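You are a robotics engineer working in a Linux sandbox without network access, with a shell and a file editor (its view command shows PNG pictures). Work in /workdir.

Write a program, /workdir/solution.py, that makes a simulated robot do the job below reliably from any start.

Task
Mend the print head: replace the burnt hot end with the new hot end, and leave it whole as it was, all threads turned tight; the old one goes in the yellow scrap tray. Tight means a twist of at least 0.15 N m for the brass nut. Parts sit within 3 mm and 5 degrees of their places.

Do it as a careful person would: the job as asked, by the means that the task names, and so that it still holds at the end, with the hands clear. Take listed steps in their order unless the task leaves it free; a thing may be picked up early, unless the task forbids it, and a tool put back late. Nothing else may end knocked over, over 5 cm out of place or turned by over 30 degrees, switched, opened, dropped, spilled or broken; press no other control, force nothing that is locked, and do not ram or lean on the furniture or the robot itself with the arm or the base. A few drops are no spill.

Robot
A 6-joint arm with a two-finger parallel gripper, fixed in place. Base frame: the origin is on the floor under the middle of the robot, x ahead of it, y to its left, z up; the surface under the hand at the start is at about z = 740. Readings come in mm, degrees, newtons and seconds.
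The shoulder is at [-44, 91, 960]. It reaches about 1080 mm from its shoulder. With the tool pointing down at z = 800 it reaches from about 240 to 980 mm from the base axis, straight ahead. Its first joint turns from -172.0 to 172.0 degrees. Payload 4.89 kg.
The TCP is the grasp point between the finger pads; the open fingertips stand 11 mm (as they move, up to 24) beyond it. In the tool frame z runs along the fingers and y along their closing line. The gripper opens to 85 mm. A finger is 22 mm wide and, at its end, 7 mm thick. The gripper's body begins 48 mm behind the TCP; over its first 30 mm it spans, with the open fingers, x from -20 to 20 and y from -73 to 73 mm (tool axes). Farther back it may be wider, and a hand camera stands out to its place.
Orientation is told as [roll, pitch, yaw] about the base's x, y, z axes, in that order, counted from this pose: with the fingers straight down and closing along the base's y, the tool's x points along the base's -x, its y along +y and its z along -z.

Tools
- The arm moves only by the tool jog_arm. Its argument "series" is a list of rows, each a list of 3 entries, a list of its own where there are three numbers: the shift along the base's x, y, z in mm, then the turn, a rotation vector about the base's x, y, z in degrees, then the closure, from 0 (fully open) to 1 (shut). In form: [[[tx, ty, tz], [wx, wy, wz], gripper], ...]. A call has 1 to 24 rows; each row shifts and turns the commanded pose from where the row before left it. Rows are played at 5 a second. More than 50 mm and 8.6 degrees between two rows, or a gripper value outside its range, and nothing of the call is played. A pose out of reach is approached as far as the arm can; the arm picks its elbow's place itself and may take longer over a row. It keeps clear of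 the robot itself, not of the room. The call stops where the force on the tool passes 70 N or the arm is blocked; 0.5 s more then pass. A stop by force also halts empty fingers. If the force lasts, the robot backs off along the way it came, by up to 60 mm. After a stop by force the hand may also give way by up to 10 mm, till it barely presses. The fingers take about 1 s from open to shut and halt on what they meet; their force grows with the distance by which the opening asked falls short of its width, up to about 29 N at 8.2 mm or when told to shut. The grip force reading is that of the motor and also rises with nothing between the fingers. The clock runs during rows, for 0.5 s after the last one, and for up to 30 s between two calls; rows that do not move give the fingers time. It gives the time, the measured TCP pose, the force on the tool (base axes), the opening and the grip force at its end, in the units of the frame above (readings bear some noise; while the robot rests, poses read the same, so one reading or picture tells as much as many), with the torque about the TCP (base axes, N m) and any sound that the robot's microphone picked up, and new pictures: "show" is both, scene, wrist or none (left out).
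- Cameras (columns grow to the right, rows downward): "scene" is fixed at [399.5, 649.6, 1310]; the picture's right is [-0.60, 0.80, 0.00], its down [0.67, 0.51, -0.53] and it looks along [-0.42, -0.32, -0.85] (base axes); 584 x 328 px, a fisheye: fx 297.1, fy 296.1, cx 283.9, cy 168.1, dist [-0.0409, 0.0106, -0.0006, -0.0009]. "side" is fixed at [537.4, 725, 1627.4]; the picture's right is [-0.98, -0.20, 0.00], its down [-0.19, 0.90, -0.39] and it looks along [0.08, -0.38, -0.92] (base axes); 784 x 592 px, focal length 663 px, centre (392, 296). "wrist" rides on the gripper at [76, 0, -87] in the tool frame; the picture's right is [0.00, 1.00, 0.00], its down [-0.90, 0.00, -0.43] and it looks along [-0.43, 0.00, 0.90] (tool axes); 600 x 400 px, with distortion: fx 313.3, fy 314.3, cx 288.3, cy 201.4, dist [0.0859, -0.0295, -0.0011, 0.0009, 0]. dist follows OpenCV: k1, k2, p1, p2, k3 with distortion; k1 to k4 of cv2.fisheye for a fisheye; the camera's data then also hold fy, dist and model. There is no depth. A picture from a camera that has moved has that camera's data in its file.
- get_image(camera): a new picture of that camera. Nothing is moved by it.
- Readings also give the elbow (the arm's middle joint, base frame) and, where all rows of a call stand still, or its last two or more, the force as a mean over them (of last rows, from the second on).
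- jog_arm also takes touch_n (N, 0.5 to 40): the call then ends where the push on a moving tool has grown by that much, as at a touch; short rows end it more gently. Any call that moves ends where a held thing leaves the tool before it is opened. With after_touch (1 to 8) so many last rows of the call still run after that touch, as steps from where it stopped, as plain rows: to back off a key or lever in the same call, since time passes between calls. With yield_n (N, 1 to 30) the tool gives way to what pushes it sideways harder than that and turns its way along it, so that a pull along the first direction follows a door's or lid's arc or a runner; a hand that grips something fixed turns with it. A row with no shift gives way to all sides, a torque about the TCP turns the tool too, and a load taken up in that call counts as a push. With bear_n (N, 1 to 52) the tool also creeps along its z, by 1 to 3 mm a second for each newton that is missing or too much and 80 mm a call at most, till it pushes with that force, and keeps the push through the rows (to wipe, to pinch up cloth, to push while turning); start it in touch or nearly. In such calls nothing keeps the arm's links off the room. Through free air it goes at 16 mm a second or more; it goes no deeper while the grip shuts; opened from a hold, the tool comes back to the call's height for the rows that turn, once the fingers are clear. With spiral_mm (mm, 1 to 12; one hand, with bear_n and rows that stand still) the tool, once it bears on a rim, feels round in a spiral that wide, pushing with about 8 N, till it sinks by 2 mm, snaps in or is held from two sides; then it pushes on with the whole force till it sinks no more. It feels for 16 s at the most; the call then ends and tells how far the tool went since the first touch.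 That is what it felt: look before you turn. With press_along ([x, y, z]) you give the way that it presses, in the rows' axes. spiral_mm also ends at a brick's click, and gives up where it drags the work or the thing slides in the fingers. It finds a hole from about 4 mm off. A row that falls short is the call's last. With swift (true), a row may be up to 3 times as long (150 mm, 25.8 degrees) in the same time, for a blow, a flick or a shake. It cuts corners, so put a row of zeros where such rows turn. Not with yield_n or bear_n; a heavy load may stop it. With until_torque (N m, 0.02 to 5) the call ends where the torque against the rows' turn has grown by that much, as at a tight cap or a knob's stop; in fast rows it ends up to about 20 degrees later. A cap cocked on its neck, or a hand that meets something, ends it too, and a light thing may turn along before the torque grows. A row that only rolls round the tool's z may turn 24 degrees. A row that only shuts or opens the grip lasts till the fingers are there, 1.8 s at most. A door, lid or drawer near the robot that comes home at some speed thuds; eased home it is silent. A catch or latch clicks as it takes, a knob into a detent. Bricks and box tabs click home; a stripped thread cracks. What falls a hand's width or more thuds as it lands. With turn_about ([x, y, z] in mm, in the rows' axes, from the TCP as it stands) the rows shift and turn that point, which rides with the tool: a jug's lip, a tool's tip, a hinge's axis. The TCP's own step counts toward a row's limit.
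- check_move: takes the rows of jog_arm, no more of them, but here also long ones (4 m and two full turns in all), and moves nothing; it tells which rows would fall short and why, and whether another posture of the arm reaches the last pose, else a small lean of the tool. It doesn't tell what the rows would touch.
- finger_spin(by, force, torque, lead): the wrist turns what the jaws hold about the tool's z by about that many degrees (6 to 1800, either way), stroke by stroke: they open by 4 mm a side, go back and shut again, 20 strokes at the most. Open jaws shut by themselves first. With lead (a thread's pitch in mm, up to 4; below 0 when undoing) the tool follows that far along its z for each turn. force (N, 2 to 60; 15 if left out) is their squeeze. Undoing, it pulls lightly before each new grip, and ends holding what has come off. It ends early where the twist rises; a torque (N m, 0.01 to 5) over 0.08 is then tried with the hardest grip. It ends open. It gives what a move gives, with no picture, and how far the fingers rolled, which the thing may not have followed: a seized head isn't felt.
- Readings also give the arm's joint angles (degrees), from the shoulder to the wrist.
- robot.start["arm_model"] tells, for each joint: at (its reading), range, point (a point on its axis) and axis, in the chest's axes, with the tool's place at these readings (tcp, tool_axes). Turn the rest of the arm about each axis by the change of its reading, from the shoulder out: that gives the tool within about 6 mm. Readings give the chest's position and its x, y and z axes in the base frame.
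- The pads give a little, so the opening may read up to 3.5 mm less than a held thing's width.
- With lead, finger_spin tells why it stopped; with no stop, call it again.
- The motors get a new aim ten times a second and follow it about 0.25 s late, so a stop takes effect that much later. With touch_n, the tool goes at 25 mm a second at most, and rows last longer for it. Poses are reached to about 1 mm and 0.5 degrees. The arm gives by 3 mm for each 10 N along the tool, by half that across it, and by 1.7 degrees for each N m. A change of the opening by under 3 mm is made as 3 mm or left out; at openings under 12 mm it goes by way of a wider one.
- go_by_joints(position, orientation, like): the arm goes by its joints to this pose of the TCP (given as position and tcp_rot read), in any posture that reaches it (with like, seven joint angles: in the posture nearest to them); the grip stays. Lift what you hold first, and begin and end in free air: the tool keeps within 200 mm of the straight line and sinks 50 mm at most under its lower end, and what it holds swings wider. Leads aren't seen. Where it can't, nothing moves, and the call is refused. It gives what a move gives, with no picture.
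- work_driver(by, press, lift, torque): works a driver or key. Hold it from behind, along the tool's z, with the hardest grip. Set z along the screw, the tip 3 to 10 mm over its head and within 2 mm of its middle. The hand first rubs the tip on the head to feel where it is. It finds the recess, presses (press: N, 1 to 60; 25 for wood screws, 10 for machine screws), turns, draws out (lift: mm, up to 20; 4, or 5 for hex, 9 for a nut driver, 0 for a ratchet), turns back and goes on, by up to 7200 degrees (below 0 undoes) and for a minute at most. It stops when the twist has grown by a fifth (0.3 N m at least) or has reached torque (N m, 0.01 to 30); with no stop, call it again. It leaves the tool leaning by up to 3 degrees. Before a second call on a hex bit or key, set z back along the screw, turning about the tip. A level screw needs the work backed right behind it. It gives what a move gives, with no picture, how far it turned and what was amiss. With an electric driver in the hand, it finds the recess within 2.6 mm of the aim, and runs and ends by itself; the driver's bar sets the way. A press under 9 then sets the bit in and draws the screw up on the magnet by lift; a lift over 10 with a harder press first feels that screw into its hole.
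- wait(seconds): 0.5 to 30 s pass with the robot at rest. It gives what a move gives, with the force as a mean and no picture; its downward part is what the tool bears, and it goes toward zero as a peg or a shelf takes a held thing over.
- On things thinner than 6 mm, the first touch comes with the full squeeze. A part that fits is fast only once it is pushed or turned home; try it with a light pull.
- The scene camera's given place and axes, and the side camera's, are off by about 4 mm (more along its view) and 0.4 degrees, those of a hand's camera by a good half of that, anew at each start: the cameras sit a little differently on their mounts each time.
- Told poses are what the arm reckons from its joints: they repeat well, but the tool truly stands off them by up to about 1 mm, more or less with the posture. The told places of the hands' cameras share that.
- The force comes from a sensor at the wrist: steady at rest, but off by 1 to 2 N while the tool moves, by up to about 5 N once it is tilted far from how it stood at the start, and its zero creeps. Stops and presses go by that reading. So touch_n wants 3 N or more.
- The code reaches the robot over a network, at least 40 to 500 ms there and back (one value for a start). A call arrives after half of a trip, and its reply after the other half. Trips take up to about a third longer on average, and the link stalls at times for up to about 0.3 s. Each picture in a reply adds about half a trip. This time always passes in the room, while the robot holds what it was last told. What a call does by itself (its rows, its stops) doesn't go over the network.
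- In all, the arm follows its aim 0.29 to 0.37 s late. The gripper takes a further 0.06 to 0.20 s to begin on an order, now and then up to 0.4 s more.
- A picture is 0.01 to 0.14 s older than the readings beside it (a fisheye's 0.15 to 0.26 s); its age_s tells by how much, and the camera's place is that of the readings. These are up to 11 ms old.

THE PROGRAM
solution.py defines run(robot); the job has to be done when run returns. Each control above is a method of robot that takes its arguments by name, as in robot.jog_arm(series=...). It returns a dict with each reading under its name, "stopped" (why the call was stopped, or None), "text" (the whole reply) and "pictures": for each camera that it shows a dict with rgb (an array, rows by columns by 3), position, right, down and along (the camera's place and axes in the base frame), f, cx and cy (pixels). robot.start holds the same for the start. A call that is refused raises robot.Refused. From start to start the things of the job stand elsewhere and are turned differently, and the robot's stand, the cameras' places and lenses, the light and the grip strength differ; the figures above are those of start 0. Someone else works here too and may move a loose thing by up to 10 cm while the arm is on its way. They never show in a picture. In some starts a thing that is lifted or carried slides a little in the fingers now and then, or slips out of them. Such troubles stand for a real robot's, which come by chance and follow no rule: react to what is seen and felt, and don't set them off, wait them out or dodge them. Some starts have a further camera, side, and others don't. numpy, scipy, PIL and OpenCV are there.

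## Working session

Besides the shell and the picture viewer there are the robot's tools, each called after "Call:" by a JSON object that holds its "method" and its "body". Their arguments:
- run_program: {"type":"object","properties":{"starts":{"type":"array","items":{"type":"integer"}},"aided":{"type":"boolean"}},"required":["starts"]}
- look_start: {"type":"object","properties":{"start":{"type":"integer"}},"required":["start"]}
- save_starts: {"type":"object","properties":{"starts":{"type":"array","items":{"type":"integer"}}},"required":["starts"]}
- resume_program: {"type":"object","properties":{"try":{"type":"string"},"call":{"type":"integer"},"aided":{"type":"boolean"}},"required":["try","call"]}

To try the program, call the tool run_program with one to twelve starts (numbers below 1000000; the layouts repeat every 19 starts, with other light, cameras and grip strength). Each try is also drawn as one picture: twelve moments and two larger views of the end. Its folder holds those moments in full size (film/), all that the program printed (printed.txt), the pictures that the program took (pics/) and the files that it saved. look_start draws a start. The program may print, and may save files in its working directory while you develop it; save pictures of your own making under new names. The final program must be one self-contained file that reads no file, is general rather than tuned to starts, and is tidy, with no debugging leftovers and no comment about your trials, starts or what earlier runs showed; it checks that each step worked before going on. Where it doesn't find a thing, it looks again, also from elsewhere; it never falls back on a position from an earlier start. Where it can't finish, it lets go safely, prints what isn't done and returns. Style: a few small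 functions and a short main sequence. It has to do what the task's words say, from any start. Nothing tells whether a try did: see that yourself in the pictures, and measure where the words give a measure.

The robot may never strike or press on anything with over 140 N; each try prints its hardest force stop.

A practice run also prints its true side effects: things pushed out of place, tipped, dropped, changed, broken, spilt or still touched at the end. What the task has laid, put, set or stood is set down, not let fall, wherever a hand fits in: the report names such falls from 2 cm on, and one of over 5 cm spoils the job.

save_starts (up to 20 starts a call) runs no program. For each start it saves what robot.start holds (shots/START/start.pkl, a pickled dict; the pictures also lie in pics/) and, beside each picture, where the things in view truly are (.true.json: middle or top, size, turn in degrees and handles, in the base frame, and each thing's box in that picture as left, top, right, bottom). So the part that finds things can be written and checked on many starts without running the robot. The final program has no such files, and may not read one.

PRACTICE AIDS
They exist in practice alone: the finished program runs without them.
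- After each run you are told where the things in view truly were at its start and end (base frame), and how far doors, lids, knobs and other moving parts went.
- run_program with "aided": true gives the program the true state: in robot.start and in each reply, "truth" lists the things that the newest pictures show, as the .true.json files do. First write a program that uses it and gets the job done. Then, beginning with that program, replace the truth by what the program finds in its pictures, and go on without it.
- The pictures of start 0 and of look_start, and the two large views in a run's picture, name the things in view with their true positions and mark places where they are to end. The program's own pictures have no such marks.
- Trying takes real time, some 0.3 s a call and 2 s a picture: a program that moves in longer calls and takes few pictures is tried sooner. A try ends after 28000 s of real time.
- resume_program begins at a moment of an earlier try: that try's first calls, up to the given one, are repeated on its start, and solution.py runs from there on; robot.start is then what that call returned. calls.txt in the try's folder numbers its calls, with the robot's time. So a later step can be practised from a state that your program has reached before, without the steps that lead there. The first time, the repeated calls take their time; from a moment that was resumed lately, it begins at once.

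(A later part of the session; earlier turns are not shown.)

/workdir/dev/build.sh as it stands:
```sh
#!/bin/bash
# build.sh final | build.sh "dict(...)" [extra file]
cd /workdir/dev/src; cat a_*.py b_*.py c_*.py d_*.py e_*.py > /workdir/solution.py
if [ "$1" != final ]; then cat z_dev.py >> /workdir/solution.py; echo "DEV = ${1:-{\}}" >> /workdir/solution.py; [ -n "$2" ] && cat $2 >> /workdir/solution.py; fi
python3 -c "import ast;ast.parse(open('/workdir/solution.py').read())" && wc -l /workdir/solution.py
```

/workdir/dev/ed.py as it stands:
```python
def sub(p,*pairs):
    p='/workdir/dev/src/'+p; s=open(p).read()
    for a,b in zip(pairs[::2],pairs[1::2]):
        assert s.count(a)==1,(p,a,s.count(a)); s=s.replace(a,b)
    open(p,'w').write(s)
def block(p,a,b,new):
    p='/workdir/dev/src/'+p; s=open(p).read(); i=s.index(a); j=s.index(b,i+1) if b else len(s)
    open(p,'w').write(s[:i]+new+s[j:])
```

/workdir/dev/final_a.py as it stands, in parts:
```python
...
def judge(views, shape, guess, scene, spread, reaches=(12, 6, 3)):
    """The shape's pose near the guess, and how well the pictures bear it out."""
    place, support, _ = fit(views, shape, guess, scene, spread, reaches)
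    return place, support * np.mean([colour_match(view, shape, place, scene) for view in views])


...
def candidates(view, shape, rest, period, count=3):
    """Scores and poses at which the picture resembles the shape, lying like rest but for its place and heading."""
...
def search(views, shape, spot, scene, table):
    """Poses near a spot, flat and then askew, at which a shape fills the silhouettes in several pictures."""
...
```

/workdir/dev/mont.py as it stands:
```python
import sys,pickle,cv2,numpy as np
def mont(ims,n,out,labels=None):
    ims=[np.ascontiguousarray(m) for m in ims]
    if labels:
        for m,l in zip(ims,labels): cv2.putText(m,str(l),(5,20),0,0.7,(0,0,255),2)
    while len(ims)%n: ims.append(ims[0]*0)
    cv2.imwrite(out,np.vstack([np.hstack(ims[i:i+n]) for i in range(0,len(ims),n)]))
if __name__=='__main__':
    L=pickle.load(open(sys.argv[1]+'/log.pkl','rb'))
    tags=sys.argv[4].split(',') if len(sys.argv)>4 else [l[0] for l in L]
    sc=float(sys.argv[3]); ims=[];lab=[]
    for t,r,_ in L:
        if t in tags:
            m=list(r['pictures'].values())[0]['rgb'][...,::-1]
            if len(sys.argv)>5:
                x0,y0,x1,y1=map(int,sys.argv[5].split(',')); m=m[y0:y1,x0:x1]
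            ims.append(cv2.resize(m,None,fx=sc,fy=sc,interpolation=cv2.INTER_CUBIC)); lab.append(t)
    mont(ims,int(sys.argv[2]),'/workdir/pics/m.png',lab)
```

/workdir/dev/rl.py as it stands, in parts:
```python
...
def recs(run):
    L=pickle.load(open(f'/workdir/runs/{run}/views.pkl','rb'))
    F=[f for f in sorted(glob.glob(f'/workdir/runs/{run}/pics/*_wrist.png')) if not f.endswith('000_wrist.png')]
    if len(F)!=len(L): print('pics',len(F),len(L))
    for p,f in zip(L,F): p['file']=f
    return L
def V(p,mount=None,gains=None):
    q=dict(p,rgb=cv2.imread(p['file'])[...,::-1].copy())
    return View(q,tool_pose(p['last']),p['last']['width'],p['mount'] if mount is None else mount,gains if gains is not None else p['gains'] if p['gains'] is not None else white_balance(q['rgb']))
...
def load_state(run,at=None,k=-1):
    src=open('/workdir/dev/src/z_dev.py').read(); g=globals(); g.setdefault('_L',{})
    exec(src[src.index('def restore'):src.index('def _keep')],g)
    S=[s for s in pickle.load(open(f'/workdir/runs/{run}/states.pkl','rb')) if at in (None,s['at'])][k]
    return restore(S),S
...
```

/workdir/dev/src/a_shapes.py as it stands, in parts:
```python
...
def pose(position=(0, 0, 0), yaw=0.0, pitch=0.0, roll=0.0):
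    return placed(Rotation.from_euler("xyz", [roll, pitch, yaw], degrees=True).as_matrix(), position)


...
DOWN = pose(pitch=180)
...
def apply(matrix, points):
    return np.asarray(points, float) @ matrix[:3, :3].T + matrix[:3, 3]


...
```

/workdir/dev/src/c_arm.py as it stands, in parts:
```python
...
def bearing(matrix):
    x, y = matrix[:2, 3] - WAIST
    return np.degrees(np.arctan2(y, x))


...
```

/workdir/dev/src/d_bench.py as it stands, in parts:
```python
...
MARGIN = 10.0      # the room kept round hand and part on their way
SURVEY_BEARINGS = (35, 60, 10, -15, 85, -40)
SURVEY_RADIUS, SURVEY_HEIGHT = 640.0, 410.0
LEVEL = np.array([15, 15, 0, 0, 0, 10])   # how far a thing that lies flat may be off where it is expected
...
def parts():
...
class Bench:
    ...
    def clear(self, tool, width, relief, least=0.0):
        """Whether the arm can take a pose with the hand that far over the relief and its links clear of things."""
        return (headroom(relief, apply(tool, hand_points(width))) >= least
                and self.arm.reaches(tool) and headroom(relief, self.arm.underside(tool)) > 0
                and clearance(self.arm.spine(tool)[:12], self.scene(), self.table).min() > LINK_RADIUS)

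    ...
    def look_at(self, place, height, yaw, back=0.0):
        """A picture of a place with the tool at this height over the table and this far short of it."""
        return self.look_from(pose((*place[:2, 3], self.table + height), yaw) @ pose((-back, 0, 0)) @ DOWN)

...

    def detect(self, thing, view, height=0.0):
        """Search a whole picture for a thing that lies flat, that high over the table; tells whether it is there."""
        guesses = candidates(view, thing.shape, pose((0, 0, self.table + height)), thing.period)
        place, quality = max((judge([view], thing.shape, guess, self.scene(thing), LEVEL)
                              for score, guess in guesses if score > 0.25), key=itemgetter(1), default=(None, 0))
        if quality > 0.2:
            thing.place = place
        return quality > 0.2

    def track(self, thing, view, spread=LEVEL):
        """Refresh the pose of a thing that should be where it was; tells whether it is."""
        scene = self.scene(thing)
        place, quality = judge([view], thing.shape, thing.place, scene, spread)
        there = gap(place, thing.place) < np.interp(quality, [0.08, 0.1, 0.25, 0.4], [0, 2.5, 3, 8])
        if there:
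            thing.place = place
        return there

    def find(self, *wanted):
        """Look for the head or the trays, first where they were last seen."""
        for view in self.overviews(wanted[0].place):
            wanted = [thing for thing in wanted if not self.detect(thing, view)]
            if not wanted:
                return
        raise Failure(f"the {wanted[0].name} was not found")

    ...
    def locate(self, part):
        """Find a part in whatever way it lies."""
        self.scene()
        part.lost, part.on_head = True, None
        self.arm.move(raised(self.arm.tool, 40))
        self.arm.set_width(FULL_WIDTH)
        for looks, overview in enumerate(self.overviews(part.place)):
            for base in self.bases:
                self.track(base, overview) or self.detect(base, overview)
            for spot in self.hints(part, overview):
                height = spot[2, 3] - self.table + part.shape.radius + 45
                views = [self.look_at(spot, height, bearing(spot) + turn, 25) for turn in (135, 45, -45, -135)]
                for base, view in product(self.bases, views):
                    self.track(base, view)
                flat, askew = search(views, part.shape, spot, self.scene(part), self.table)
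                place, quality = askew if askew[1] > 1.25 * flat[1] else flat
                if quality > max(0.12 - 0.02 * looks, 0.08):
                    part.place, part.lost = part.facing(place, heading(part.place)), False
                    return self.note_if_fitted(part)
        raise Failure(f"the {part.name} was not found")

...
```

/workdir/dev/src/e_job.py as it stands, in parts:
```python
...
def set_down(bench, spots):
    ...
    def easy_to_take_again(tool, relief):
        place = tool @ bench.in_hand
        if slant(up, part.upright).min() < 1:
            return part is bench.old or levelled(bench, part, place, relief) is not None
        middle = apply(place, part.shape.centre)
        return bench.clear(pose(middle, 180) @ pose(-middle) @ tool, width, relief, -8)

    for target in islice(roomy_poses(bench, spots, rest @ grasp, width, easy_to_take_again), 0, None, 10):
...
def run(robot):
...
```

```bash
cd /workdir/dev; python3 - <<'E'
exec(open('ed.py').read())
block('d_bench.py','    def detect(','    def track(','''    def detect(self, thing, view, height=0.0, sides=()):
        """Search a whole picture for a thing that lies flat, that high over the table; tells whether it is there.

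        A doubtful find gets a closer look from each of the sides.
        """
        riders = [part for part in self.parts if thing is self.head and part.on_head is not None]
        scene, finds = self.scene(thing, *riders), [(None, 0)]
        for score, guess in candidates(view, thing.shape, pose((0, 0, self.table + height)), thing.period):
            if score > 0.18:
                on_top = [(part.shape, guess @ part.on_head) for part in riders]
                finds.append(judge([view], thing.shape, guess, scene + on_top, LEVEL))
        place, quality = max(finds, key=itemgetter(1))
        if quality > 0.2:
            thing.place = place
        elif quality > 0.06 and sides:
            return self.detect(thing, self.look_at(place, 260, bearing(place) + sides[0], 40), height, sides[1:])
        return quality > 0.2

''')
sub('d_bench.py','if not self.detect(thing, view)]','if not self.detect(thing, view, sides=(0, 120))]',
'SURVEY_BEARINGS = (35, 60, 10, -15, 85, -40)','SURVEY_BEARINGS = (35, 48, 60, 22, 10, -15, 85, -40)',
'''                place, quality = askew if askew[1] > 1.25 * flat[1] else flat
''','''                fitted = judge(views, part.shape, self.head.place @ part.seat, self.scene(part), np.ones(6), (4, 3))
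                place, quality = max((fitted, 1.05), (flat, 1), (askew, 0.8), key=lambda find: find[0][1] * find[1])[0]
''')
sub('e_job.py','''        middle = apply(place, part.shape.centre)
        return bench.clear(pose(middle, 180) @ pose(-middle) @ tool, width, relief, -8)
''','''        x, y, _ = place[:3, :3] @ part.upright[0]
        leaning = pose(apply(place, part.shape.centre), np.degrees(np.arctan2(y, x)), pitch=50)
        return bench.clear(leaning @ pose((0, 0, 100)) @ DOWN, width, relief)
''')
E
cat > t_first2.py <<'E'
from rl import *
from multiprocessing import Pool
def work(run):
    L=recs(run); out=[]
    for i,p in enumerate(L[:6] if run.endswith('87') else L[:1]):
        v=V(p); B,_=load_state('025_start49','withdraw'); B.table=740
        B.parts=parts()
        for t in B.bases+(B.leaflet,): t.place=None
        Q=[]; j0=globals()['judge']
        def j(*a,**k): r=j0(*a,**k); Q.append(round(float(r[1]),2)); return r
        globals()['judge']=j
        row=[]
        for t in B.bases: Q.clear(); B.detect(t,v); row.append(sorted(Q)[::-1])
        globals()['judge']=j0; out.append((row[0][:1] or [0],run,i,row))
    return out
runs=[f.split('/')[-2] for f in sorted(glob.glob('/workdir/runs/0[23][0-9]_*/views.pkl')) if f.split('/')[-2][:3] in('023','024','025','033','034')]
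with Pool(2) as P: R=sum(P.map(work,runs),[])
R.sort()
for r in R[:12]+R[14::8]: print(*r[1:])
print('max 2nd',max(r[3][0][1] for r in R if len(r[3][0])>1))
E
OMP_NUM_THREADS=1 python3 t_first2.py
```

```text
023_start10 0 [[], [], []]
023_start11 0 [[], [], []]
023_start12 0 [[], [], []]
023_start2 0 [[], [], []]
024_start10 0 [[], [], []]
024_start11 0 [[], [], []]
024_start2 0 [[], [], []]
024_start7 0 [[], [], []]
025_start38 0 [[], [], []]
025_start39 0 [[], [], []]
025_start40 0 [[], [], []]
025_start41 0 [[], [], []]
025_start44 0 [[], [], []]
033_start59 0 [[], [], []]
033_start67 0 [[], [], []]
034_start81 0 [[], [], []]Traceback (most recent call last):
  File "/workdir/dev/t_first2.py", line 20, in <module>
    print('max 2nd',max(r[3][0][1] for r in R if len(r[3][0])>1))
                    ~~~^^^^^^^^^^^^^^^^^^^^^^^^^^^^^^^^^^^^^^^^^
ValueError: max() iterable argument is empty
```

```bash
cd /workdir/dev; python3 - <<'E'
exec(open('ed.py').read())
sub('d_bench.py','''                flat, askew = search(views, part.shape, spot, self.scene(part), self.table)
                fitted = judge(views, part.shape, self.head.place @ part.seat, self.scene(part), np.ones(6), (4, 3))
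                place, quality = max((fitted, 1.05), (flat, 1), (askew, 0.8), key=lambda find: find[0][1] * find[1])[0]
''','''                flat, askew = search(views, part.shape, spot, self.scene(part), self.table)
                fitted = judge(views, part.shape, self.head.place @ part.seat, self.scene(part), np.ones(6), (4, 3))
                place, quality = max(fitted, flat, key=itemgetter(1))
                if askew[1] > 1.25 * quality:
                    place, quality = askew
''')
E
sed -i "s/globals()\[/vars(rl)[/g; 1i import rl" t_first2.py; OMP_NUM_THREADS=1 python3 t_first2.py
```

```text
034_start87 1 [[], [0.54, 0.28, 0.09], [0.41, 0.13, 0.08]]
034_start87 2 [[], [], [0.4, 0.13, 0.06]]
034_start87 3 [[], [], [0.04, 0.03, 0.01]]
034_start87 4 [[], [0.54, 0.5, 0.08], [0.04, 0.01, 0.0]]
034_start87 5 [[], [0.54, 0.33, 0.09], [0.37, 0.37, 0.26]]
034_start87 0 [[0.19, 0.03, 0.01], [0.48, 0.29, 0.13], [0.44, 0.24, 0.07]]
033_start65 0 [[0.28, 0.05, 0.0], [0.54, 0.34, 0.11], [0.44, 0.29, 0.07]]
033_start66 0 [[0.34, 0.07, 0.04], [0.37, 0.27, 0.07], [0.66, 0.36, 0.1]]
025_start46 0 [[0.38, 0.06, 0.04], [0.5, 0.31, 0.13], [0.51, 0.36, 0.09]]
033_start68 0 [[0.38, 0.03, 0.01], [0.46, 0.27, 0.06], [0.71, 0.4, 0.07]]
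025_start48 0 [[0.41, 0.05, 0.04], [0.35, 0.2, 0.07], [0.68, 0.37, 0.11]]
023_start10 0 [[0.42, 0.05, 0.03], [0.4, 0.2, 0.06], [0.69, 0.37, 0.1]]
024_start10 0 [[0.43, 0.05, 0.04], [0.4, 0.21, 0.07], [0.69, 0.37, 0.13]]
033_start67 0 [[0.45, 0.06, 0.05], [0.41, 0.21, 0.07], [0.66, 0.35, 0.11]]
025_start42 0 [[0.48, 0.07, 0.01], [0.51, 0.2, 0.08], [0.68, 0.41, 0.08]]
033_start59 0 [[0.52, 0.08, 0.05], [0.48, 0.31, 0.11], [0.75, 0.43, 0.09]]
max 2nd 0.09
```

Call:
{"method": "save_starts", "body": {"starts": [200,201,202,203,204,205,206,207,208,209,210,211,212,213,214,215,216,217,218,219]}}

```text
shots/200: start.pkl, pics/000_scene.true.json, pics/000_wrist.true.json, pics/000_side.true.json
shots/201: start.pkl, pics/000_scene.true.json, pics/000_wrist.true.json, pics/000_side.true.json
shots/202: start.pkl, pics/000_scene.true.json, pics/000_wrist.true.json, pics/000_side.true.json
shots/203: start.pkl, pics/000_scene.true.json, pics/000_wrist.true.json, pics/000_side.true.json
shots/204: start.pkl, pics/000_scene.true.json, pics/000_wrist.true.json, pics/000_side.true.json
shots/205: start.pkl, pics/000_scene.true.json, pics/000_wrist.true.json, pics/000_side.true.json
shots/206: start.pkl, pics/000_scene.true.json, pics/000_wrist.true.json, pics/000_side.true.json
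shots/207: start.pkl, pics/000_scene.true.json, pics/000_wrist.true.json, pics/000_side.true.json
shots/208: start.pkl, pics/000_scene.true.json, pics/000_wrist.true.json, pics/000_side.true.json
shots/209: start.pkl, pics/000_scene.true.json, pics/000_wrist.true.json, pics/000_side.true.json
shots/210: start.pkl, pics/000_scene.true.json, pics/000_wrist.true.json, pics/000_side.true.json
shots/211: start.pkl, pics/000_scene.true.json, pics/000_wrist.true.json, pics/000_side.true.json
shots/212: start.pkl, pics/000_scene.true.json, pics/000_wrist.true.json, pics/000_side.true.json
shots/213: start.pkl, pics/000_scene.true.json, pics/000_wrist.true.json, pics/000_side.true.json
shots/214: start.pkl, pics/000_scene.true.json, pics/000_wrist.true.json, pics/000_side.true.json
shots/215: start.pkl, pics/000_scene.true.json, pics/000_wrist.true.json, pics/000_side.true.json
shots/216: start.pkl, pics/000_scene.true.json, pics/000_wrist.true.json, pics/000_side.true.json
shots/217: start.pkl, pics/000_scene.true.json, pics/000_wrist.true.json, pics/000_side.true.json
shots/218: start.pkl, pics/000_scene.true.json, pics/000_wrist.true.json, pics/000_side.true.json
shots/219: start.pkl, pics/000_scene.true.json, pics/000_wrist.true.json, pics/000_side.true.json
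```

Call:
{"method": "save_starts", "body": {"starts": [220,221,222,223,224,225,226,227,228,229,230,231,232,233,234,235,236,237,238,239]}}

```text
shots/220: start.pkl, pics/000_scene.true.json, pics/000_wrist.true.json, pics/000_side.true.json
shots/221: start.pkl, pics/000_scene.true.json, pics/000_wrist.true.json, pics/000_side.true.json
shots/222: start.pkl, pics/000_scene.true.json, pics/000_wrist.true.json, pics/000_side.true.json
shots/223: start.pkl, pics/000_scene.true.json, pics/000_wrist.true.json, pics/000_side.true.json
shots/224: start.pkl, pics/000_scene.true.json, pics/000_wrist.true.json, pics/000_side.true.json
shots/225: start.pkl, pics/000_scene.true.json, pics/000_wrist.true.json, pics/000_side.true.json
shots/226: start.pkl, pics/000_scene.true.json, pics/000_wrist.true.json, pics/000_side.true.json
shots/227: start.pkl, pics/000_scene.true.json, pics/000_wrist.true.json, pics/000_side.true.json
shots/228: start.pkl, pics/000_scene.true.json, pics/000_wrist.true.json, pics/000_side.true.json
shots/229: start.pkl, pics/000_scene.true.json, pics/000_wrist.true.json, pics/000_side.true.json
shots/230: start.pkl, pics/000_scene.true.json, pics/000_wrist.true.json, pics/000_side.true.json
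shots/231: start.pkl, pics/000_scene.true.json, pics/000_wrist.true.json, pics/000_side.true.json
shots/232: start.pkl, pics/000_scene.true.json, pics/000_wrist.true.json, pics/000_side.true.json
shots/233: start.pkl, pics/000_scene.true.json, pics/000_wrist.true.json, pics/000_side.true.json
shots/234: start.pkl, pics/000_scene.true.json, pics/000_wrist.true.json, pics/000_side.true.json
shots/235: start.pkl, pics/000_scene.true.json, pics/000_wrist.true.json, pics/000_side.true.json
shots/236: start.pkl, pics/000_scene.true.json, pics/000_wrist.true.json, pics/000_side.true.json
shots/237: start.pkl, pics/000_scene.true.json, pics/000_wrist.true.json, pics/000_side.true.json
shots/238: start.pkl, pics/000_scene.true.json, pics/000_wrist.true.json, pics/000_side.true.json
shots/239: start.pkl, pics/000_scene.true.json, pics/000_wrist.true.json, pics/000_side.true.json
```

Call:
{"method": "save_starts", "body": {"starts": [240,241,242,243,244,245,246,247,248,249,250,251,252,253,254,255,256,257,258,259]}}

```text
shots/240: start.pkl, pics/000_scene.true.json, pics/000_wrist.true.json, pics/000_side.true.json
shots/241: start.pkl, pics/000_scene.true.json, pics/000_wrist.true.json, pics/000_side.true.json
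shots/242: start.pkl, pics/000_scene.true.json, pics/000_wrist.true.json, pics/000_side.true.json
shots/243: start.pkl, pics/000_scene.true.json, pics/000_wrist.true.json, pics/000_side.true.json
shots/244: start.pkl, pics/000_scene.true.json, pics/000_wrist.true.json, pics/000_side.true.json
shots/245: start.pkl, pics/000_scene.true.json, pics/000_wrist.true.json, pics/000_side.true.json
shots/246: start.pkl, pics/000_scene.true.json, pics/000_wrist.true.json, pics/000_side.true.json
shots/247: start.pkl, pics/000_scene.true.json, pics/000_wrist.true.json, pics/000_side.true.json
shots/248: start.pkl, pics/000_scene.true.json, pics/000_wrist.true.json, pics/000_side.true.json
shots/249: start.pkl, pics/000_scene.true.json, pics/000_wrist.true.json, pics/000_side.true.json
shots/250: start.pkl, pics/000_scene.true.json, pics/000_wrist.true.json, pics/000_side.true.json
start 251: the simulator could not run this start; take another
shots/252: start.pkl, pics/000_scene.true.json, pics/000_wrist.true.json, pics/000_side.true.json
shots/253: start.pkl, pics/000_scene.true.json, pics/000_wrist.true.json, pics/000_side.true.json
shots/254: start.pkl, pics/000_scene.true.json, pics/000_wrist.true.json, pics/000_side.true.json
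shots/255: start.pkl, pics/000_scene.true.json, pics/000_wrist.true.json, pics/000_side.true.json
shots/256: start.pkl, pics/000_scene.true.json, pics/000_wrist.true.json, pics/000_side.true.json
shots/257: start.pkl, pics/000_scene.true.json, pics/000_wrist.true.json, pics/000_side.true.json
shots/258: start.pkl, pics/000_scene.true.json, pics/000_wrist.true.json, pics/000_side.true.json
shots/259: start.pkl, pics/000_scene.true.json, pics/000_wrist.true.json, pics/000_side.true.json
```

Call:
{"method": "save_starts", "body": {"starts": [260,261,262,263,264,265,266,267,268,269,270,271,272,273,274,275,276,277,278,279]}}

```text
shots/260: start.pkl, pics/000_scene.true.json, pics/000_wrist.true.json, pics/000_side.true.json
shots/261: start.pkl, pics/000_scene.true.json, pics/000_wrist.true.json, pics/000_side.true.json
shots/262: start.pkl, pics/000_scene.true.json, pics/000_wrist.true.json, pics/000_side.true.json
shots/263: start.pkl, pics/000_scene.true.json, pics/000_wrist.true.json, pics/000_side.true.json
shots/264: start.pkl, pics/000_scene.true.json, pics/000_wrist.true.json, pics/000_side.true.json
shots/265: start.pkl, pics/000_scene.true.json, pics/000_wrist.true.json, pics/000_side.true.json
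shots/266: start.pkl, pics/000_scene.true.json, pics/000_wrist.true.json, pics/000_side.true.json
shots/267: start.pkl, pics/000_scene.true.json, pics/000_wrist.true.json, pics/000_side.true.json
shots/268: start.pkl, pics/000_scene.true.json, pics/000_wrist.true.json, pics/000_side.true.json
shots/269: start.pkl, pics/000_scene.true.json, pics/000_wrist.true.json, pics/000_side.true.json
shots/270: start.pkl, pics/000_scene.true.json, pics/000_wrist.true.json, pics/000_side.true.json
shots/271: start.pkl, pics/000_scene.true.json, pics/000_wrist.true.json, pics/000_side.true.json
shots/272: start.pkl, pics/000_scene.true.json, pics/000_wrist.true.json, pics/000_side.true.json
shots/273: start.pkl, pics/000_scene.true.json, pics/000_wrist.true.json, pics/000_side.true.json
shots/274: start.pkl, pics/000_scene.true.json, pics/000_wrist.true.json, pics/000_side.true.json
shots/275: start.pkl, pics/000_scene.true.json, pics/000_wrist.true.json, pics/000_side.true.json
shots/276: start.pkl, pics/000_scene.true.json, pics/000_wrist.true.json, pics/000_side.true.json
shots/277: start.pkl, pics/000_scene.true.json, pics/000_wrist.true.json, pics/000_side.true.json
shots/278: start.pkl, pics/000_scene.true.json, pics/000_wrist.true.json, pics/000_side.true.json
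shots/279: start.pkl, pics/000_scene.true.json, pics/000_wrist.true.json, pics/000_side.true.json
```

Call:
{"method": "save_starts", "body": {"starts": [280,281,282,283,284,285,286,287,288,289,290,291,292,293,294,295,296,297,298,299]}}

```text
shots/280: start.pkl, pics/000_scene.true.json, pics/000_wrist.true.json, pics/000_side.true.json
shots/281: start.pkl, pics/000_scene.true.json, pics/000_wrist.true.json, pics/000_side.true.json
shots/282: start.pkl, pics/000_scene.true.json, pics/000_wrist.true.json, pics/000_side.true.json
shots/283: start.pkl, pics/000_scene.true.json, pics/000_wrist.true.json, pics/000_side.true.json
shots/284: start.pkl, pics/000_scene.true.json, pics/000_wrist.true.json, pics/000_side.true.json
shots/285: start.pkl, pics/000_scene.true.json, pics/000_wrist.true.json, pics/000_side.true.json
shots/286: start.pkl, pics/000_scene.true.json, pics/000_wrist.true.json, pics/000_side.true.json
shots/287: start.pkl, pics/000_scene.true.json, pics/000_wrist.true.json, pics/000_side.true.json
shots/288: start.pkl, pics/000_scene.true.json, pics/000_wrist.true.json, pics/000_side.true.json
shots/289: start.pkl, pics/000_scene.true.json, pics/000_wrist.true.json, pics/000_side.true.json
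shots/290: start.pkl, pics/000_scene.true.json, pics/000_wrist.true.json, pics/000_side.true.json
shots/291: start.pkl, pics/000_scene.true.json, pics/000_wrist.true.json, pics/000_side.true.json
shots/292: start.pkl, pics/000_scene.true.json, pics/000_wrist.true.json, pics/000_side.true.json
shots/293: start.pkl, pics/000_scene.true.json, pics/000_wrist.true.json, pics/000_side.true.json
shots/294: start.pkl, pics/000_scene.true.json, pics/000_wrist.true.json, pics/000_side.true.json
shots/295: start.pkl, pics/000_scene.true.json, pics/000_wrist.true.json, pics/000_side.true.json
shots/296: start.pkl, pics/000_scene.true.json, pics/000_wrist.true.json, pics/000_side.true.json
shots/297: start.pkl, pics/000_scene.true.json, pics/000_wrist.true.json, pics/000_side.true.json
shots/298: start.pkl, pics/000_scene.true.json, pics/000_wrist.true.json, pics/000_side.true.json
shots/299: start.pkl, pics/000_scene.true.json, pics/000_wrist.true.json, pics/000_side.true.json
```

```bash
cd /workdir/dev; cat > t_light.py <<'E'
import cv2,glob,numpy as np,re,pickle
def stats(d):
    w=cv2.imread(d+'/pics/000_wrist.png')[...,::-1].astype(np.float32); s=cv2.imread(d+'/pics/000_scene.png')[...,::-1].astype(np.float32)
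    pad=np.vstack([w[345:385,50:110].reshape(-1,3),w[345:385,470:530].reshape(-1,3)]); m=np.log(np.median(pad,0)+20)
    g=w.mean(2); hf=g-cv2.GaussianBlur(g,(0,0),1.2); noise=np.median(np.abs(hf[345:385,50:110]))
    e=lambda sg: np.percentile(np.hypot(*np.gradient(cv2.GaussianBlur(g,(0,0),sg)))[230:380,60:540],99.3)
    top=np.log(np.median(w[:220].reshape(-1,3),0)+20)
    return [m.mean(),m[0]-m[1],(m[0]+m[1])/2-m[2],noise,e(0.5)/e(2.0),top.mean(),top.mean()-m.mean(),np.log(s.mean())]
names=['finger','r-g','y-b','noise','sharp','top','top-finger','scene']
A={int(d.split('/')[-1]):stats(d) for d in glob.glob('/workdir/shots/2[0-9][0-9]')}
R={int(d.split('start')[-1]):stats(d) for d in glob.glob('/workdir/runs/0[23]*') if d.split('/')[-1][:3] in('025','026','033','034')}
K=np.array(list(A)); M=np.array(list(A.values())); N=np.array(list(R.values()))
for i,n in enumerate(names):
    o=np.argsort(M[:,i]); print(f'{n:10s} run {N[:,i].min():.2f}..{N[:,i].max():.2f} 87:{R[87][i]:.2f} 77777:{R[77777][i]:.2f} | new',[(int(K[j]),round(float(M[j,i]),2)) for j in list(o[:3])+list(o[-3:])])
E
python3 t_light.py
```

```text
finger     run 3.92..4.35 87:4.15 77777:4.30 | new [(223, 3.8), (227, 3.86), (219, 3.88), (274, 4.31), (282, 4.35), (231, 4.37)]
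r-g        run -0.02..0.13 87:0.05 77777:0.03 | new [(200, -0.03), (288, -0.02), (221, -0.02), (211, 0.1), (282, 0.11), (242, 0.14)]
y-b        run -0.05..0.16 87:-0.01 77777:0.05 | new [(200, -0.05), (231, -0.05), (294, -0.05), (222, 0.13), (250, 0.14), (282, 0.15)]
noise      run 0.39..1.45 87:1.26 77777:1.37 | new [(257, 0.37), (290, 0.38), (299, 0.38), (227, 1.45), (264, 1.49), (248, 1.57)]
sharp      run 1.72..2.80 87:1.74 77777:1.84 | new [(234, 1.56), (230, 1.61), (294, 1.62), (208, 2.96), (297, 3.04), (264, 3.1)]
top        run 4.85..5.35 87:5.14 77777:5.35 | new [(215, 4.75), (272, 4.77), (201, 4.82), (230, 5.26), (266, 5.35), (206, 5.36)]
top-finger run 0.69..1.23 87:0.99 77777:1.05 | new [(274, 0.67), (279, 0.68), (200, 0.69), (261, 1.11), (278, 1.14), (223, 1.32)]
scene      run 4.52..4.97 87:4.77 77777:4.91 | new [(273, 4.44), (216, 4.5), (269, 4.55), (253, 5.0), (292, 5.03), (230, 5.04)]
```

```bash
cd /workdir; dev/build.sh; cat > dev/mg <<'E'
#!/usr/bin/env python3
# lowest qualities of true tracks per run
import sys,re,collections
for r in sys.argv[1:]:
    Q=collections.defaultdict(list); tag=''
    for l in open(f'/workdir/runs/{r}/dev.txt'):
        if 'PIC' in l: tag=l.split()[1]
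        m=re.search(r'judge (\w+) .* q ([\d.]+) moved ([\d.]+).*err \[(.*)\]',l)
        if m and 'locate' not in tag and 'find' not in tag and max(abs(float(x)) for x in m[4].split(','))<4 and not(m[1]=='new' and 'get_ready' in tag and Q['new0']): Q[m[1]+('0' if m[1]=='new' and 'get_ready' in tag else '')].append(float(m[2]))
    n=sum('## search' in l for l in open(f'/workdir/runs/{r}/dev.txt'))
    print(r,' '.join(f'{k} {min(v):.2f}' for k,v in sorted(Q.items()) if v),'searches',n)
E
chmod +x dev/mg
```

```text
1489 /workdir/solution.py
```

Call:
{"method": "run_program", "body": {"starts": [87,77777,223,231,200,242,282,234,230,264,273,215], "aided": true}}

```text
start 87: the program ran to its end; ended at 881 s after 242 calls; force stops 0; side effects: none; picture: runs/040_start87/film.png
truly, at the start (base frame, mm): spare print head middle [692.0, 630.0, 780.0], turned 136.0 degrees; new hot end middle [722.0, 421.0, 755.0], turned 142.0 degrees; fan shroud middle [701.0, 639.0, 795.0], turned 136.0 degrees; brass nut middle [670.0, 669.0, 819.0], turned 136.0 degrees; burnt hot end middle [703.0, 642.0, 787.0], turned 136.0 degrees; yellow scrap tray top [491.0, 724.0, 744.0], turned 122.0 degrees
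truly, at the end (base frame, mm): spare print head middle [692.0, 631.0, 780.0], turned 136.0 degrees; new hot end middle [703.0, 643.0, 787.0], turned 136.0 degrees; fan shroud middle [700.0, 640.0, 795.0], turned 135.0 degrees; brass nut middle [669.0, 670.0, 819.0], turned -67.0 degrees; burnt hot end middle [490.0, 724.0, 755.0], turned 150.0 degrees; yellow scrap tray top [491.0, 724.0, 744.0], turned 122.0 degrees; yellow scrap tray middle [491.0, 724.0, 752.0], turned 122.0 degrees; spares tray middle [727.0, 428.0, 746.0], turned 142.0 degrees; leaflet middle [424.0, 318.0, 873.0], turned 117.0 degrees
t 881 cpu 44 pics 65 NO LEAFLET spiral new moved leaflet@96 slip@121 moved leaflet@139 moved leaflet@141 moved leaflet@181 slip@196

start 77777: the program ran to its end; ended at 886 s after 231 calls; force stops 0; side effects: none; picture: runs/040_start77777/film.png
truly, at the start (base frame, mm): spare print head middle [651.0, 415.0, 780.0], turned 166.0 degrees; new hot end middle [788.0, 271.0, 755.0], turned 125.0 degrees; fan shroud middle [654.0, 426.0, 795.0], turned 166.0 degrees; brass nut middle [612.0, 437.0, 819.0], turned 166.0 degrees; burnt hot end middle [654.0, 430.0, 787.0], turned 166.0 degrees; yellow scrap tray top [498.0, 547.0, 744.0], turned 170.0 degrees; leaflet middle [471.0, 198.0, 873.0], turned 137.0 degrees; spares tray middle [794.0, 276.0, 746.0], turned 125.0 degrees
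truly, at the end (base frame, mm): spare print head middle [651.0, 415.0, 780.0], turned 166.0 degrees; new hot end middle [654.0, 431.0, 787.0], turned 166.0 degrees; fan shroud middle [654.0, 427.0, 795.0], turned 166.0 degrees; brass nut middle [612.0, 437.0, 819.0], turned 57.0 degrees; burnt hot end middle [499.0, 546.0, 755.0], turned 141.0 degrees; yellow scrap tray top [498.0, 547.0, 744.0], turned 170.0 degrees; yellow scrap tray middle [498.0, 547.0, 752.0], turned 170.0 degrees; leaflet middle [471.0, 198.0, 873.0], turned 137.0 degrees; spares tray middle [794.0, 276.0, 746.0], turned 125.0 degrees
t 886 cpu 44 pics 56 spiral new slip@120 slip@187

start 223: the program ran to its end; ended at 645 s after 150 calls; force stops 0; side effects: none; picture: runs/040_start223/film.png
truly, at the start (base frame, mm): spare print head middle [560.0, 420.0, 780.0], turned 118.0 degrees; new hot end middle [740.0, 287.0, 755.0], turned 153.0 degrees; fan shroud middle [571.0, 426.0, 795.0], turned 118.0 degrees; brass nut middle [551.0, 464.0, 819.0], turned 118.0 degrees; burnt hot end middle [574.0, 428.0, 787.0], turned 118.0 degrees; yellow scrap tray top [448.0, 564.0, 744.0], turned 153.0 degrees
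truly, at the end (base frame, mm): spare print head middle [560.0, 420.0, 780.0], turned 118.0 degrees; new hot end middle [574.0, 428.0, 787.0], turned 117.0 degrees; fan shroud middle [571.0, 427.0, 795.0], turned 118.0 degrees; brass nut middle [551.0, 464.0, 819.0], turned -80.0 degrees; burnt hot end middle [448.0, 563.0, 755.0], turned 145.0 degrees; yellow scrap tray top [448.0, 564.0, 744.0], turned 153.0 degrees; yellow scrap tray middle [448.0, 564.0, 752.0], turned 153.0 degrees; leaflet middle [396.0, 255.0, 873.0], turned 136.0 degrees; spares tray middle [744.0, 294.0, 746.0], turned 153.0 degrees
t 644 cpu 13 pics 33

start 231: the program ran to its end; ended at 621 s after 142 calls; force stops 0; side effects: none; picture: runs/040_start231/film.png
truly, at the start (base frame, mm): spare print head middle [615.0, 417.0, 780.0], turned 112.0 degrees; new hot end middle [780.0, 335.0, 755.0], turned 139.0 degrees; fan shroud middle [626.0, 422.0, 795.0], turned 112.0 degrees; brass nut middle [610.0, 461.0, 819.0], turned 112.0 degrees; burnt hot end middle [630.0, 423.0, 787.0], turned 112.0 degrees; yellow scrap tray top [492.0, 603.0, 744.0], turned 137.0 degrees; leaflet middle [417.0, 280.0, 873.0], turned 135.0 degrees; spares tray middle [785.0, 341.0, 746.0], turned 139.0 degrees
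truly, at the end (base frame, mm): spare print head middle [615.0, 417.0, 780.0], turned 112.0 degrees; new hot end middle [630.0, 423.0, 787.0], turned 112.0 degrees; fan shroud middle [626.0, 422.0, 795.0], turned 112.0 degrees; brass nut middle [610.0, 461.0, 819.0], turned -90.0 degrees; burnt hot end middle [493.0, 602.0, 755.0], turned 144.0 degrees; yellow scrap tray top [492.0, 603.0, 744.0], turned 137.0 degrees; yellow scrap tray middle [492.0, 603.0, 752.0], turned 137.0 degrees; leaflet middle [417.0, 280.0, 873.0], turned 135.0 degrees; spares tray middle [785.0, 341.0, 746.0], turned 139.0 degrees
t 621 cpu 13 pics 33

start 200: the program ran to its end; ended at 617 s after 145 calls; force stops 0; side effects: none; picture: runs/040_start200/film.png
truly, at the start (base frame, mm): spare print head middle [651.0, 415.0, 780.0], turned 166.0 degrees; new hot end middle [788.0, 271.0, 755.0], turned 125.0 degrees; fan shroud middle [654.0, 426.0, 795.0], turned 166.0 degrees; brass nut middle [612.0, 437.0, 819.0], turned 166.0 degrees; burnt hot end middle [654.0, 430.0, 787.0], turned 166.0 degrees; yellow scrap tray top [498.0, 547.0, 744.0], turned 170.0 degrees; leaflet middle [471.0, 198.0, 873.0], turned 137.0 degrees; spares tray middle [794.0, 276.0, 746.0], turned 125.0 degrees
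truly, at the end (base frame, mm): spare print head middle [650.0, 415.0, 780.0], turned 165.0 degrees; new hot end middle [655.0, 430.0, 787.0], turned 165.0 degrees; fan shroud middle [653.0, 427.0, 795.0], turned 166.0 degrees; brass nut middle [612.0, 437.0, 819.0], turned -1.0 degrees; burnt hot end middle [498.0, 547.0, 755.0], turned 141.0 degrees; yellow scrap tray top [498.0, 547.0, 744.0], turned 170.0 degrees; yellow scrap tray middle [498.0, 547.0, 752.0], turned 170.0 degrees; leaflet middle [471.0, 198.0, 873.0], turned 137.0 degrees; spares tray middle [794.0, 276.0, 746.0], turned 125.0 degrees
t 617 cpu 14 pics 33

start 242: the program ran to its end; ended at 640 s after 155 calls; force stops 0; side effects: none; picture: runs/040_start242/film.png
truly, at the start (base frame, mm): spare print head middle [560.0, 420.0, 780.0], turned 118.0 degrees; new hot end middle [740.0, 286.0, 755.0], turned 153.0 degrees; fan shroud middle [571.0, 426.0, 795.0], turned 118.0 degrees; brass nut middle [551.0, 464.0, 819.0], turned 118.0 degrees; burnt hot end middle [574.0, 428.0, 787.0], turned 118.0 degrees; yellow scrap tray top [448.0, 563.0, 744.0], turned 153.0 degrees; leaflet middle [396.0, 255.0, 873.0], turned 136.0 degrees
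truly, at the end (base frame, mm): spare print head middle [560.0, 420.0, 780.0], turned 118.0 degrees; new hot end middle [574.0, 428.0, 787.0], turned 118.0 degrees; fan shroud middle [571.0, 426.0, 795.0], turned 118.0 degrees; brass nut middle [551.0, 464.0, 819.0], turned -88.0 degrees; burnt hot end middle [448.0, 563.0, 755.0], turned 145.0 degrees; yellow scrap tray top [448.0, 563.0, 744.0], turned 153.0 degrees; yellow scrap tray middle [448.0, 563.0, 752.0], turned 153.0 degrees; leaflet middle [396.0, 255.0, 873.0], turned 136.0 degrees; spares tray middle [744.0, 294.0, 746.0], turned 153.0 degrees
t 640 cpu 13 pics 33

start 282: the program ran to its end; ended at 671 s after 159 calls; force stops 0; side effects: none; picture: runs/040_start282/film.png
truly, at the start (base frame, mm): spare print head middle [509.0, 469.0, 780.0], turned 147.0 degrees; new hot end middle [666.0, 380.0, 755.0], turned 135.0 degrees; fan shroud middle [516.0, 479.0, 795.0], turned 147.0 degrees; brass nut middle [480.0, 502.0, 819.0], turned 147.0 degrees; burnt hot end middle [518.0, 482.0, 787.0], turned 147.0 degrees; yellow scrap tray top [400.0, 633.0, 744.0], turned 152.0 degrees; leaflet middle [332.0, 324.0, 873.0], turned 133.0 degrees; yellow scrap tray middle [400.0, 633.0, 752.0], turned 152.0 degrees; spares tray middle [671.0, 386.0, 746.0], turned 135.0 degrees
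truly, at the end (base frame, mm): spare print head middle [509.0, 469.0, 780.0], turned 147.0 degrees; new hot end middle [518.0, 482.0, 787.0], turned 148.0 degrees; fan shroud middle [516.0, 479.0, 795.0], turned 148.0 degrees; brass nut middle [480.0, 502.0, 819.0], turned 44.0 degrees; burnt hot end middle [400.0, 633.0, 755.0], turned 152.0 degrees; yellow scrap tray top [400.0, 633.0, 744.0], turned 152.0 degrees; yellow scrap tray middle [400.0, 633.0, 752.0], turned 152.0 degrees; leaflet middle [332.0, 324.0, 873.0], turned 133.0 degrees; spares tray middle [671.0, 386.0, 746.0], turned 135.0 degrees
t 671 cpu 22 pics 39

start 234: the program ran to its end; ended at 625 s after 166 calls; force stops 0; side effects: none; picture: runs/040_start234/film.png
truly, at the start (base frame, mm): spare print head middle [636.0, 499.0, 780.0], turned 134.0 degrees; new hot end middle [747.0, 307.0, 755.0], turned 137.0 degrees; fan shroud middle [644.0, 508.0, 795.0], turned 134.0 degrees; brass nut middle [615.0, 539.0, 819.0], turned 134.0 degrees; burnt hot end middle [647.0, 510.0, 787.0], turned 134.0 degrees; yellow scrap tray top [473.0, 588.0, 744.0], turned 154.0 degrees; leaflet middle [407.0, 210.0, 873.0], turned 135.0 degrees; spares tray middle [752.0, 313.0, 746.0], turned 137.0 degrees
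truly, at the end (base frame, mm): spare print head middle [636.0, 499.0, 780.0], turned 134.0 degrees; new hot end middle [647.0, 511.0, 787.0], turned 134.0 degrees; fan shroud middle [645.0, 508.0, 795.0], turned 134.0 degrees; brass nut middle [614.0, 539.0, 819.0], turned 146.0 degrees; burnt hot end middle [473.0, 587.0, 755.0], turned 145.0 degrees; yellow scrap tray top [473.0, 588.0, 744.0], turned 154.0 degrees; yellow scrap tray middle [473.0, 588.0, 752.0], turned 154.0 degrees; spares tray middle [752.0, 313.0, 746.0], turned 137.0 degrees; leaflet middle [407.0, 210.0, 873.0], turned 135.0 degrees
t 625 cpu 21 pics 39

start 230: the program ran to its end; ended at 710 s after 183 calls; force stops 0; side effects: none; picture: runs/040_start230/film.png
truly, at the start (base frame, mm): spare print head middle [584.0, 551.0, 780.0], turned 175.0 degrees; new hot end middle [734.0, 400.0, 755.0], turned 130.0 degrees; fan shroud middle [585.0, 563.0, 795.0], turned 175.0 degrees; brass nut middle [542.0, 567.0, 819.0], turned 175.0 degrees; burnt hot end middle [586.0, 567.0, 787.0], turned 175.0 degrees; yellow scrap tray top [432.0, 703.0, 744.0], turned 144.0 degrees; leaflet middle [393.0, 329.0, 873.0], turned 133.0 degrees
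truly, at the end (base frame, mm): spare print head middle [584.0, 551.0, 780.0], turned 175.0 degrees; new hot end middle [586.0, 567.0, 787.0], turned 175.0 degrees; fan shroud middle [586.0, 563.0, 795.0], turned 175.0 degrees; brass nut middle [543.0, 567.0, 819.0], turned 46.0 degrees; burnt hot end middle [431.0, 703.0, 755.0], turned 152.0 degrees; yellow scrap tray top [432.0, 703.0, 744.0], turned 144.0 degrees; yellow scrap tray middle [432.0, 703.0, 752.0], turned 144.0 degrees; leaflet middle [393.0, 329.0, 873.0], turned 133.0 degrees; spares tray middle [740.0, 405.0, 746.0], turned 130.0 degrees
t 710 cpu 20 pics 40 spiral new

start 264: the program ran to its end; ended at 647 s after 155 calls; force stops 0; side effects: none; picture: runs/040_start264/film.png
truly, at the start (base frame, mm): spare print head middle [610.0, 428.0, 780.0], turned 149.0 degrees; new hot end middle [782.0, 332.0, 755.0], turned 141.0 degrees; fan shroud middle [616.0, 438.0, 795.0], turned 149.0 degrees; brass nut middle [579.0, 460.0, 819.0], turned 149.0 degrees; burnt hot end middle [618.0, 442.0, 787.0], turned 149.0 degrees; yellow scrap tray top [489.0, 603.0, 744.0], turned 145.0 degrees; leaflet middle [461.0, 269.0, 873.0], turned 141.0 degrees; spares tray middle [787.0, 338.0, 746.0], turned 141.0 degrees
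truly, at the end (base frame, mm): spare print head middle [610.0, 428.0, 780.0], turned 149.0 degrees; new hot end middle [619.0, 441.0, 787.0], turned 148.0 degrees; fan shroud middle [616.0, 438.0, 795.0], turned 150.0 degrees; brass nut middle [579.0, 460.0, 819.0], turned -38.0 degrees; burnt hot end middle [488.0, 603.0, 755.0], turned 145.0 degrees; yellow scrap tray top [489.0, 603.0, 744.0], turned 145.0 degrees; leaflet middle [461.0, 269.0, 873.0], turned 141.0 degrees; yellow scrap tray middle [489.0, 603.0, 752.0], turned 145.0 degrees; spares tray middle [787.0, 338.0, 746.0], turned 141.0 degrees
t 647 cpu 13 pics 34 spiral new

start 273: the program ran to its end; ended at 984 s after 342 calls; force stops 0; side effects: none; picture: runs/040_start273/film.png
truly, at the start (base frame, mm): spare print head middle [446.0, 483.0, 780.0], turned 114.0 degrees; new hot end middle [610.0, 379.0, 755.0], turned 114.0 degrees; fan shroud middle [457.0, 488.0, 795.0], turned 114.0 degrees; brass nut middle [439.0, 527.0, 819.0], turned 114.0 degrees; burnt hot end middle [460.0, 490.0, 787.0], turned 114.0 degrees; yellow scrap tray top [355.0, 654.0, 744.0], turned 137.0 degrees; spares tray middle [618.0, 383.0, 746.0], turned 114.0 degrees; leaflet middle [267.0, 297.0, 873.0], turned 131.0 degrees
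truly, at the end (base frame, mm): spare print head middle [446.0, 483.0, 780.0], turned 114.0 degrees; new hot end middle [610.0, 379.0, 755.0], turned 114.0 degrees; fan shroud middle [544.0, 650.0, 756.0], turned 53.0 degrees; brass nut middle [594.0, 554.0, 747.0], turned -134.0 degrees; burnt hot end middle [460.0, 489.0, 787.0], turned -66.0 degrees; yellow scrap tray top [355.0, 654.0, 744.0], turned 137.0 degrees; yellow scrap tray middle [355.0, 654.0, 752.0], turned 137.0 degrees; spares tray middle [618.0, 383.0, 746.0], turned 114.0 degrees; leaflet middle [267.0, 297.0, 873.0], turned 131.0 degrees
The print head is not mended: the burnt hot end is not in the scrap tray
t 984 cpu 109 pics 98 slip@67

start 215: the program ran to its end; ended at 607 s after 145 calls; force stops 0; side effects: none; picture: runs/040_start215/film.png
truly, at the start (base frame, mm): spare print head middle [636.0, 499.0, 780.0], turned 134.0 degrees; new hot end middle [747.0, 307.0, 755.0], turned 137.0 degrees; fan shroud middle [644.0, 508.0, 795.0], turned 134.0 degrees; brass nut middle [615.0, 539.0, 819.0], turned 134.0 degrees; burnt hot end middle [647.0, 510.0, 787.0], turned 134.0 degrees; yellow scrap tray top [473.0, 588.0, 744.0], turned 154.0 degrees; leaflet middle [407.0, 210.0, 873.0], turned 135.0 degrees; spares tray middle [752.0, 313.0, 746.0], turned 137.0 degrees
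truly, at the end (base frame, mm): spare print head middle [636.0, 499.0, 780.0], turned 134.0 degrees; new hot end middle [647.0, 511.0, 787.0], turned 135.0 degrees; fan shroud middle [645.0, 508.0, 795.0], turned 134.0 degrees; brass nut middle [614.0, 539.0, 819.0], turned -68.0 degrees; burnt hot end middle [473.0, 587.0, 755.0], turned 146.0 degrees; yellow scrap tray top [473.0, 588.0, 744.0], turned 154.0 degrees; yellow scrap tray middle [473.0, 588.0, 752.0], turned 154.0 degrees; spares tray middle [752.0, 313.0, 746.0], turned 137.0 degrees; leaflet middle [407.0, 210.0, 873.0], turned 135.0 degrees
t 607 cpu 13 pics 33 spiral new
```

```bash
cd /workdir; ls; ls dev dev/src; wc -l dev/src/*.py; cat dev/build.sh; cat dev/ev; cat dev/lg
```

```text
dev
pics
runs
shots
solution.py
start0
dev:
G.json
PM.pkl
base.py
build.sh
bundle.py
core.py
ed.py
ev
exp.sh
final_a.py
geo.py
lg
mg
mkres.py
model.py
mont.py
ov.py
p106.pkl
rl.py
show.py
src
src_v1
t_106.py
t_106b.py
t_51.py
t_63.py
t_71.py
t_777.py
t_all.py
t_cm.py
t_cm2.py
t_cm3.py
t_detect.py
t_first.py
t_first2.py
t_light.py
t_plan.py
t_search.py
t_seat.py
t_upper.py
t_view.py

dev/src:
a_shapes.py
b_vision.py
c_arm.py
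d_bench.py
e_job.py
z_dev.py
  234 dev/src/a_shapes.py
  327 dev/src/b_vision.py
  143 dev/src/c_arm.py
  283 dev/src/d_bench.py
  385 dev/src/e_job.py
  116 dev/src/z_dev.py
 1488 total
#!/bin/bash
# build.sh final | build.sh "dict(...)" [extra file]
cd /workdir/dev/src; cat a_*.py b_*.py c_*.py d_*.py e_*.py > /workdir/solution.py
if [ "$1" != final ]; then cat z_dev.py >> /workdir/solution.py; echo "DEV = ${1:-{\}}" >> /workdir/solution.py; [ -n "$2" ] && cat $2 >> /workdir/solution.py; fi
python3 -c "import ast;ast.parse(open('/workdir/solution.py').read())" && wc -l /workdir/solution.py
#!/bin/bash
for r in "$@"; do echo "== $r"; awk '/^[0-9]/{n=$1} /##/{sub(/^[0-9]* *## /,""); print n, $0}' /workdir/runs/$r/dev.txt | sed 's/, /,/g; s/\.[0-9]\([],|]\)/\1/g; s/-0\([],]\)/0\1/g; s/ hot end//; s/fan //; s/brass //; s/ [0-9]*s$//; s/search/S/; s/true yaw/T/; s/grasp [a-z]* w/  G/; s/laytilt/lay/; s/\.0 / /; s/q \[0\.\([0-9]*\),0\.\([0-9]*\)\]/q\1,\2/' | cut -c1-110; done
#!/bin/bash
# lg run from to [exclude]
awk -v a=$2 -v b=$3 '/^[0-9]/{n=$1} n>=a&&n<=b' /workdir/runs/$1/dev.txt | sed 's/reach_around/ra/; s/stopped in row [0-9]*: the force on the tool changed.*/TOUCH/; s/^\([0-9]*\) [a-z_.]*\.\([a-z_]*\.[a-z_]*\) /\1 \2 /; s/      judge/  J/; s/, /,/g; s/\.0\([],]\)/\1/g; s/-0\([],]\)/0\1/g' | grep -v "${4:-XXXX}" | cut -c1-150
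```

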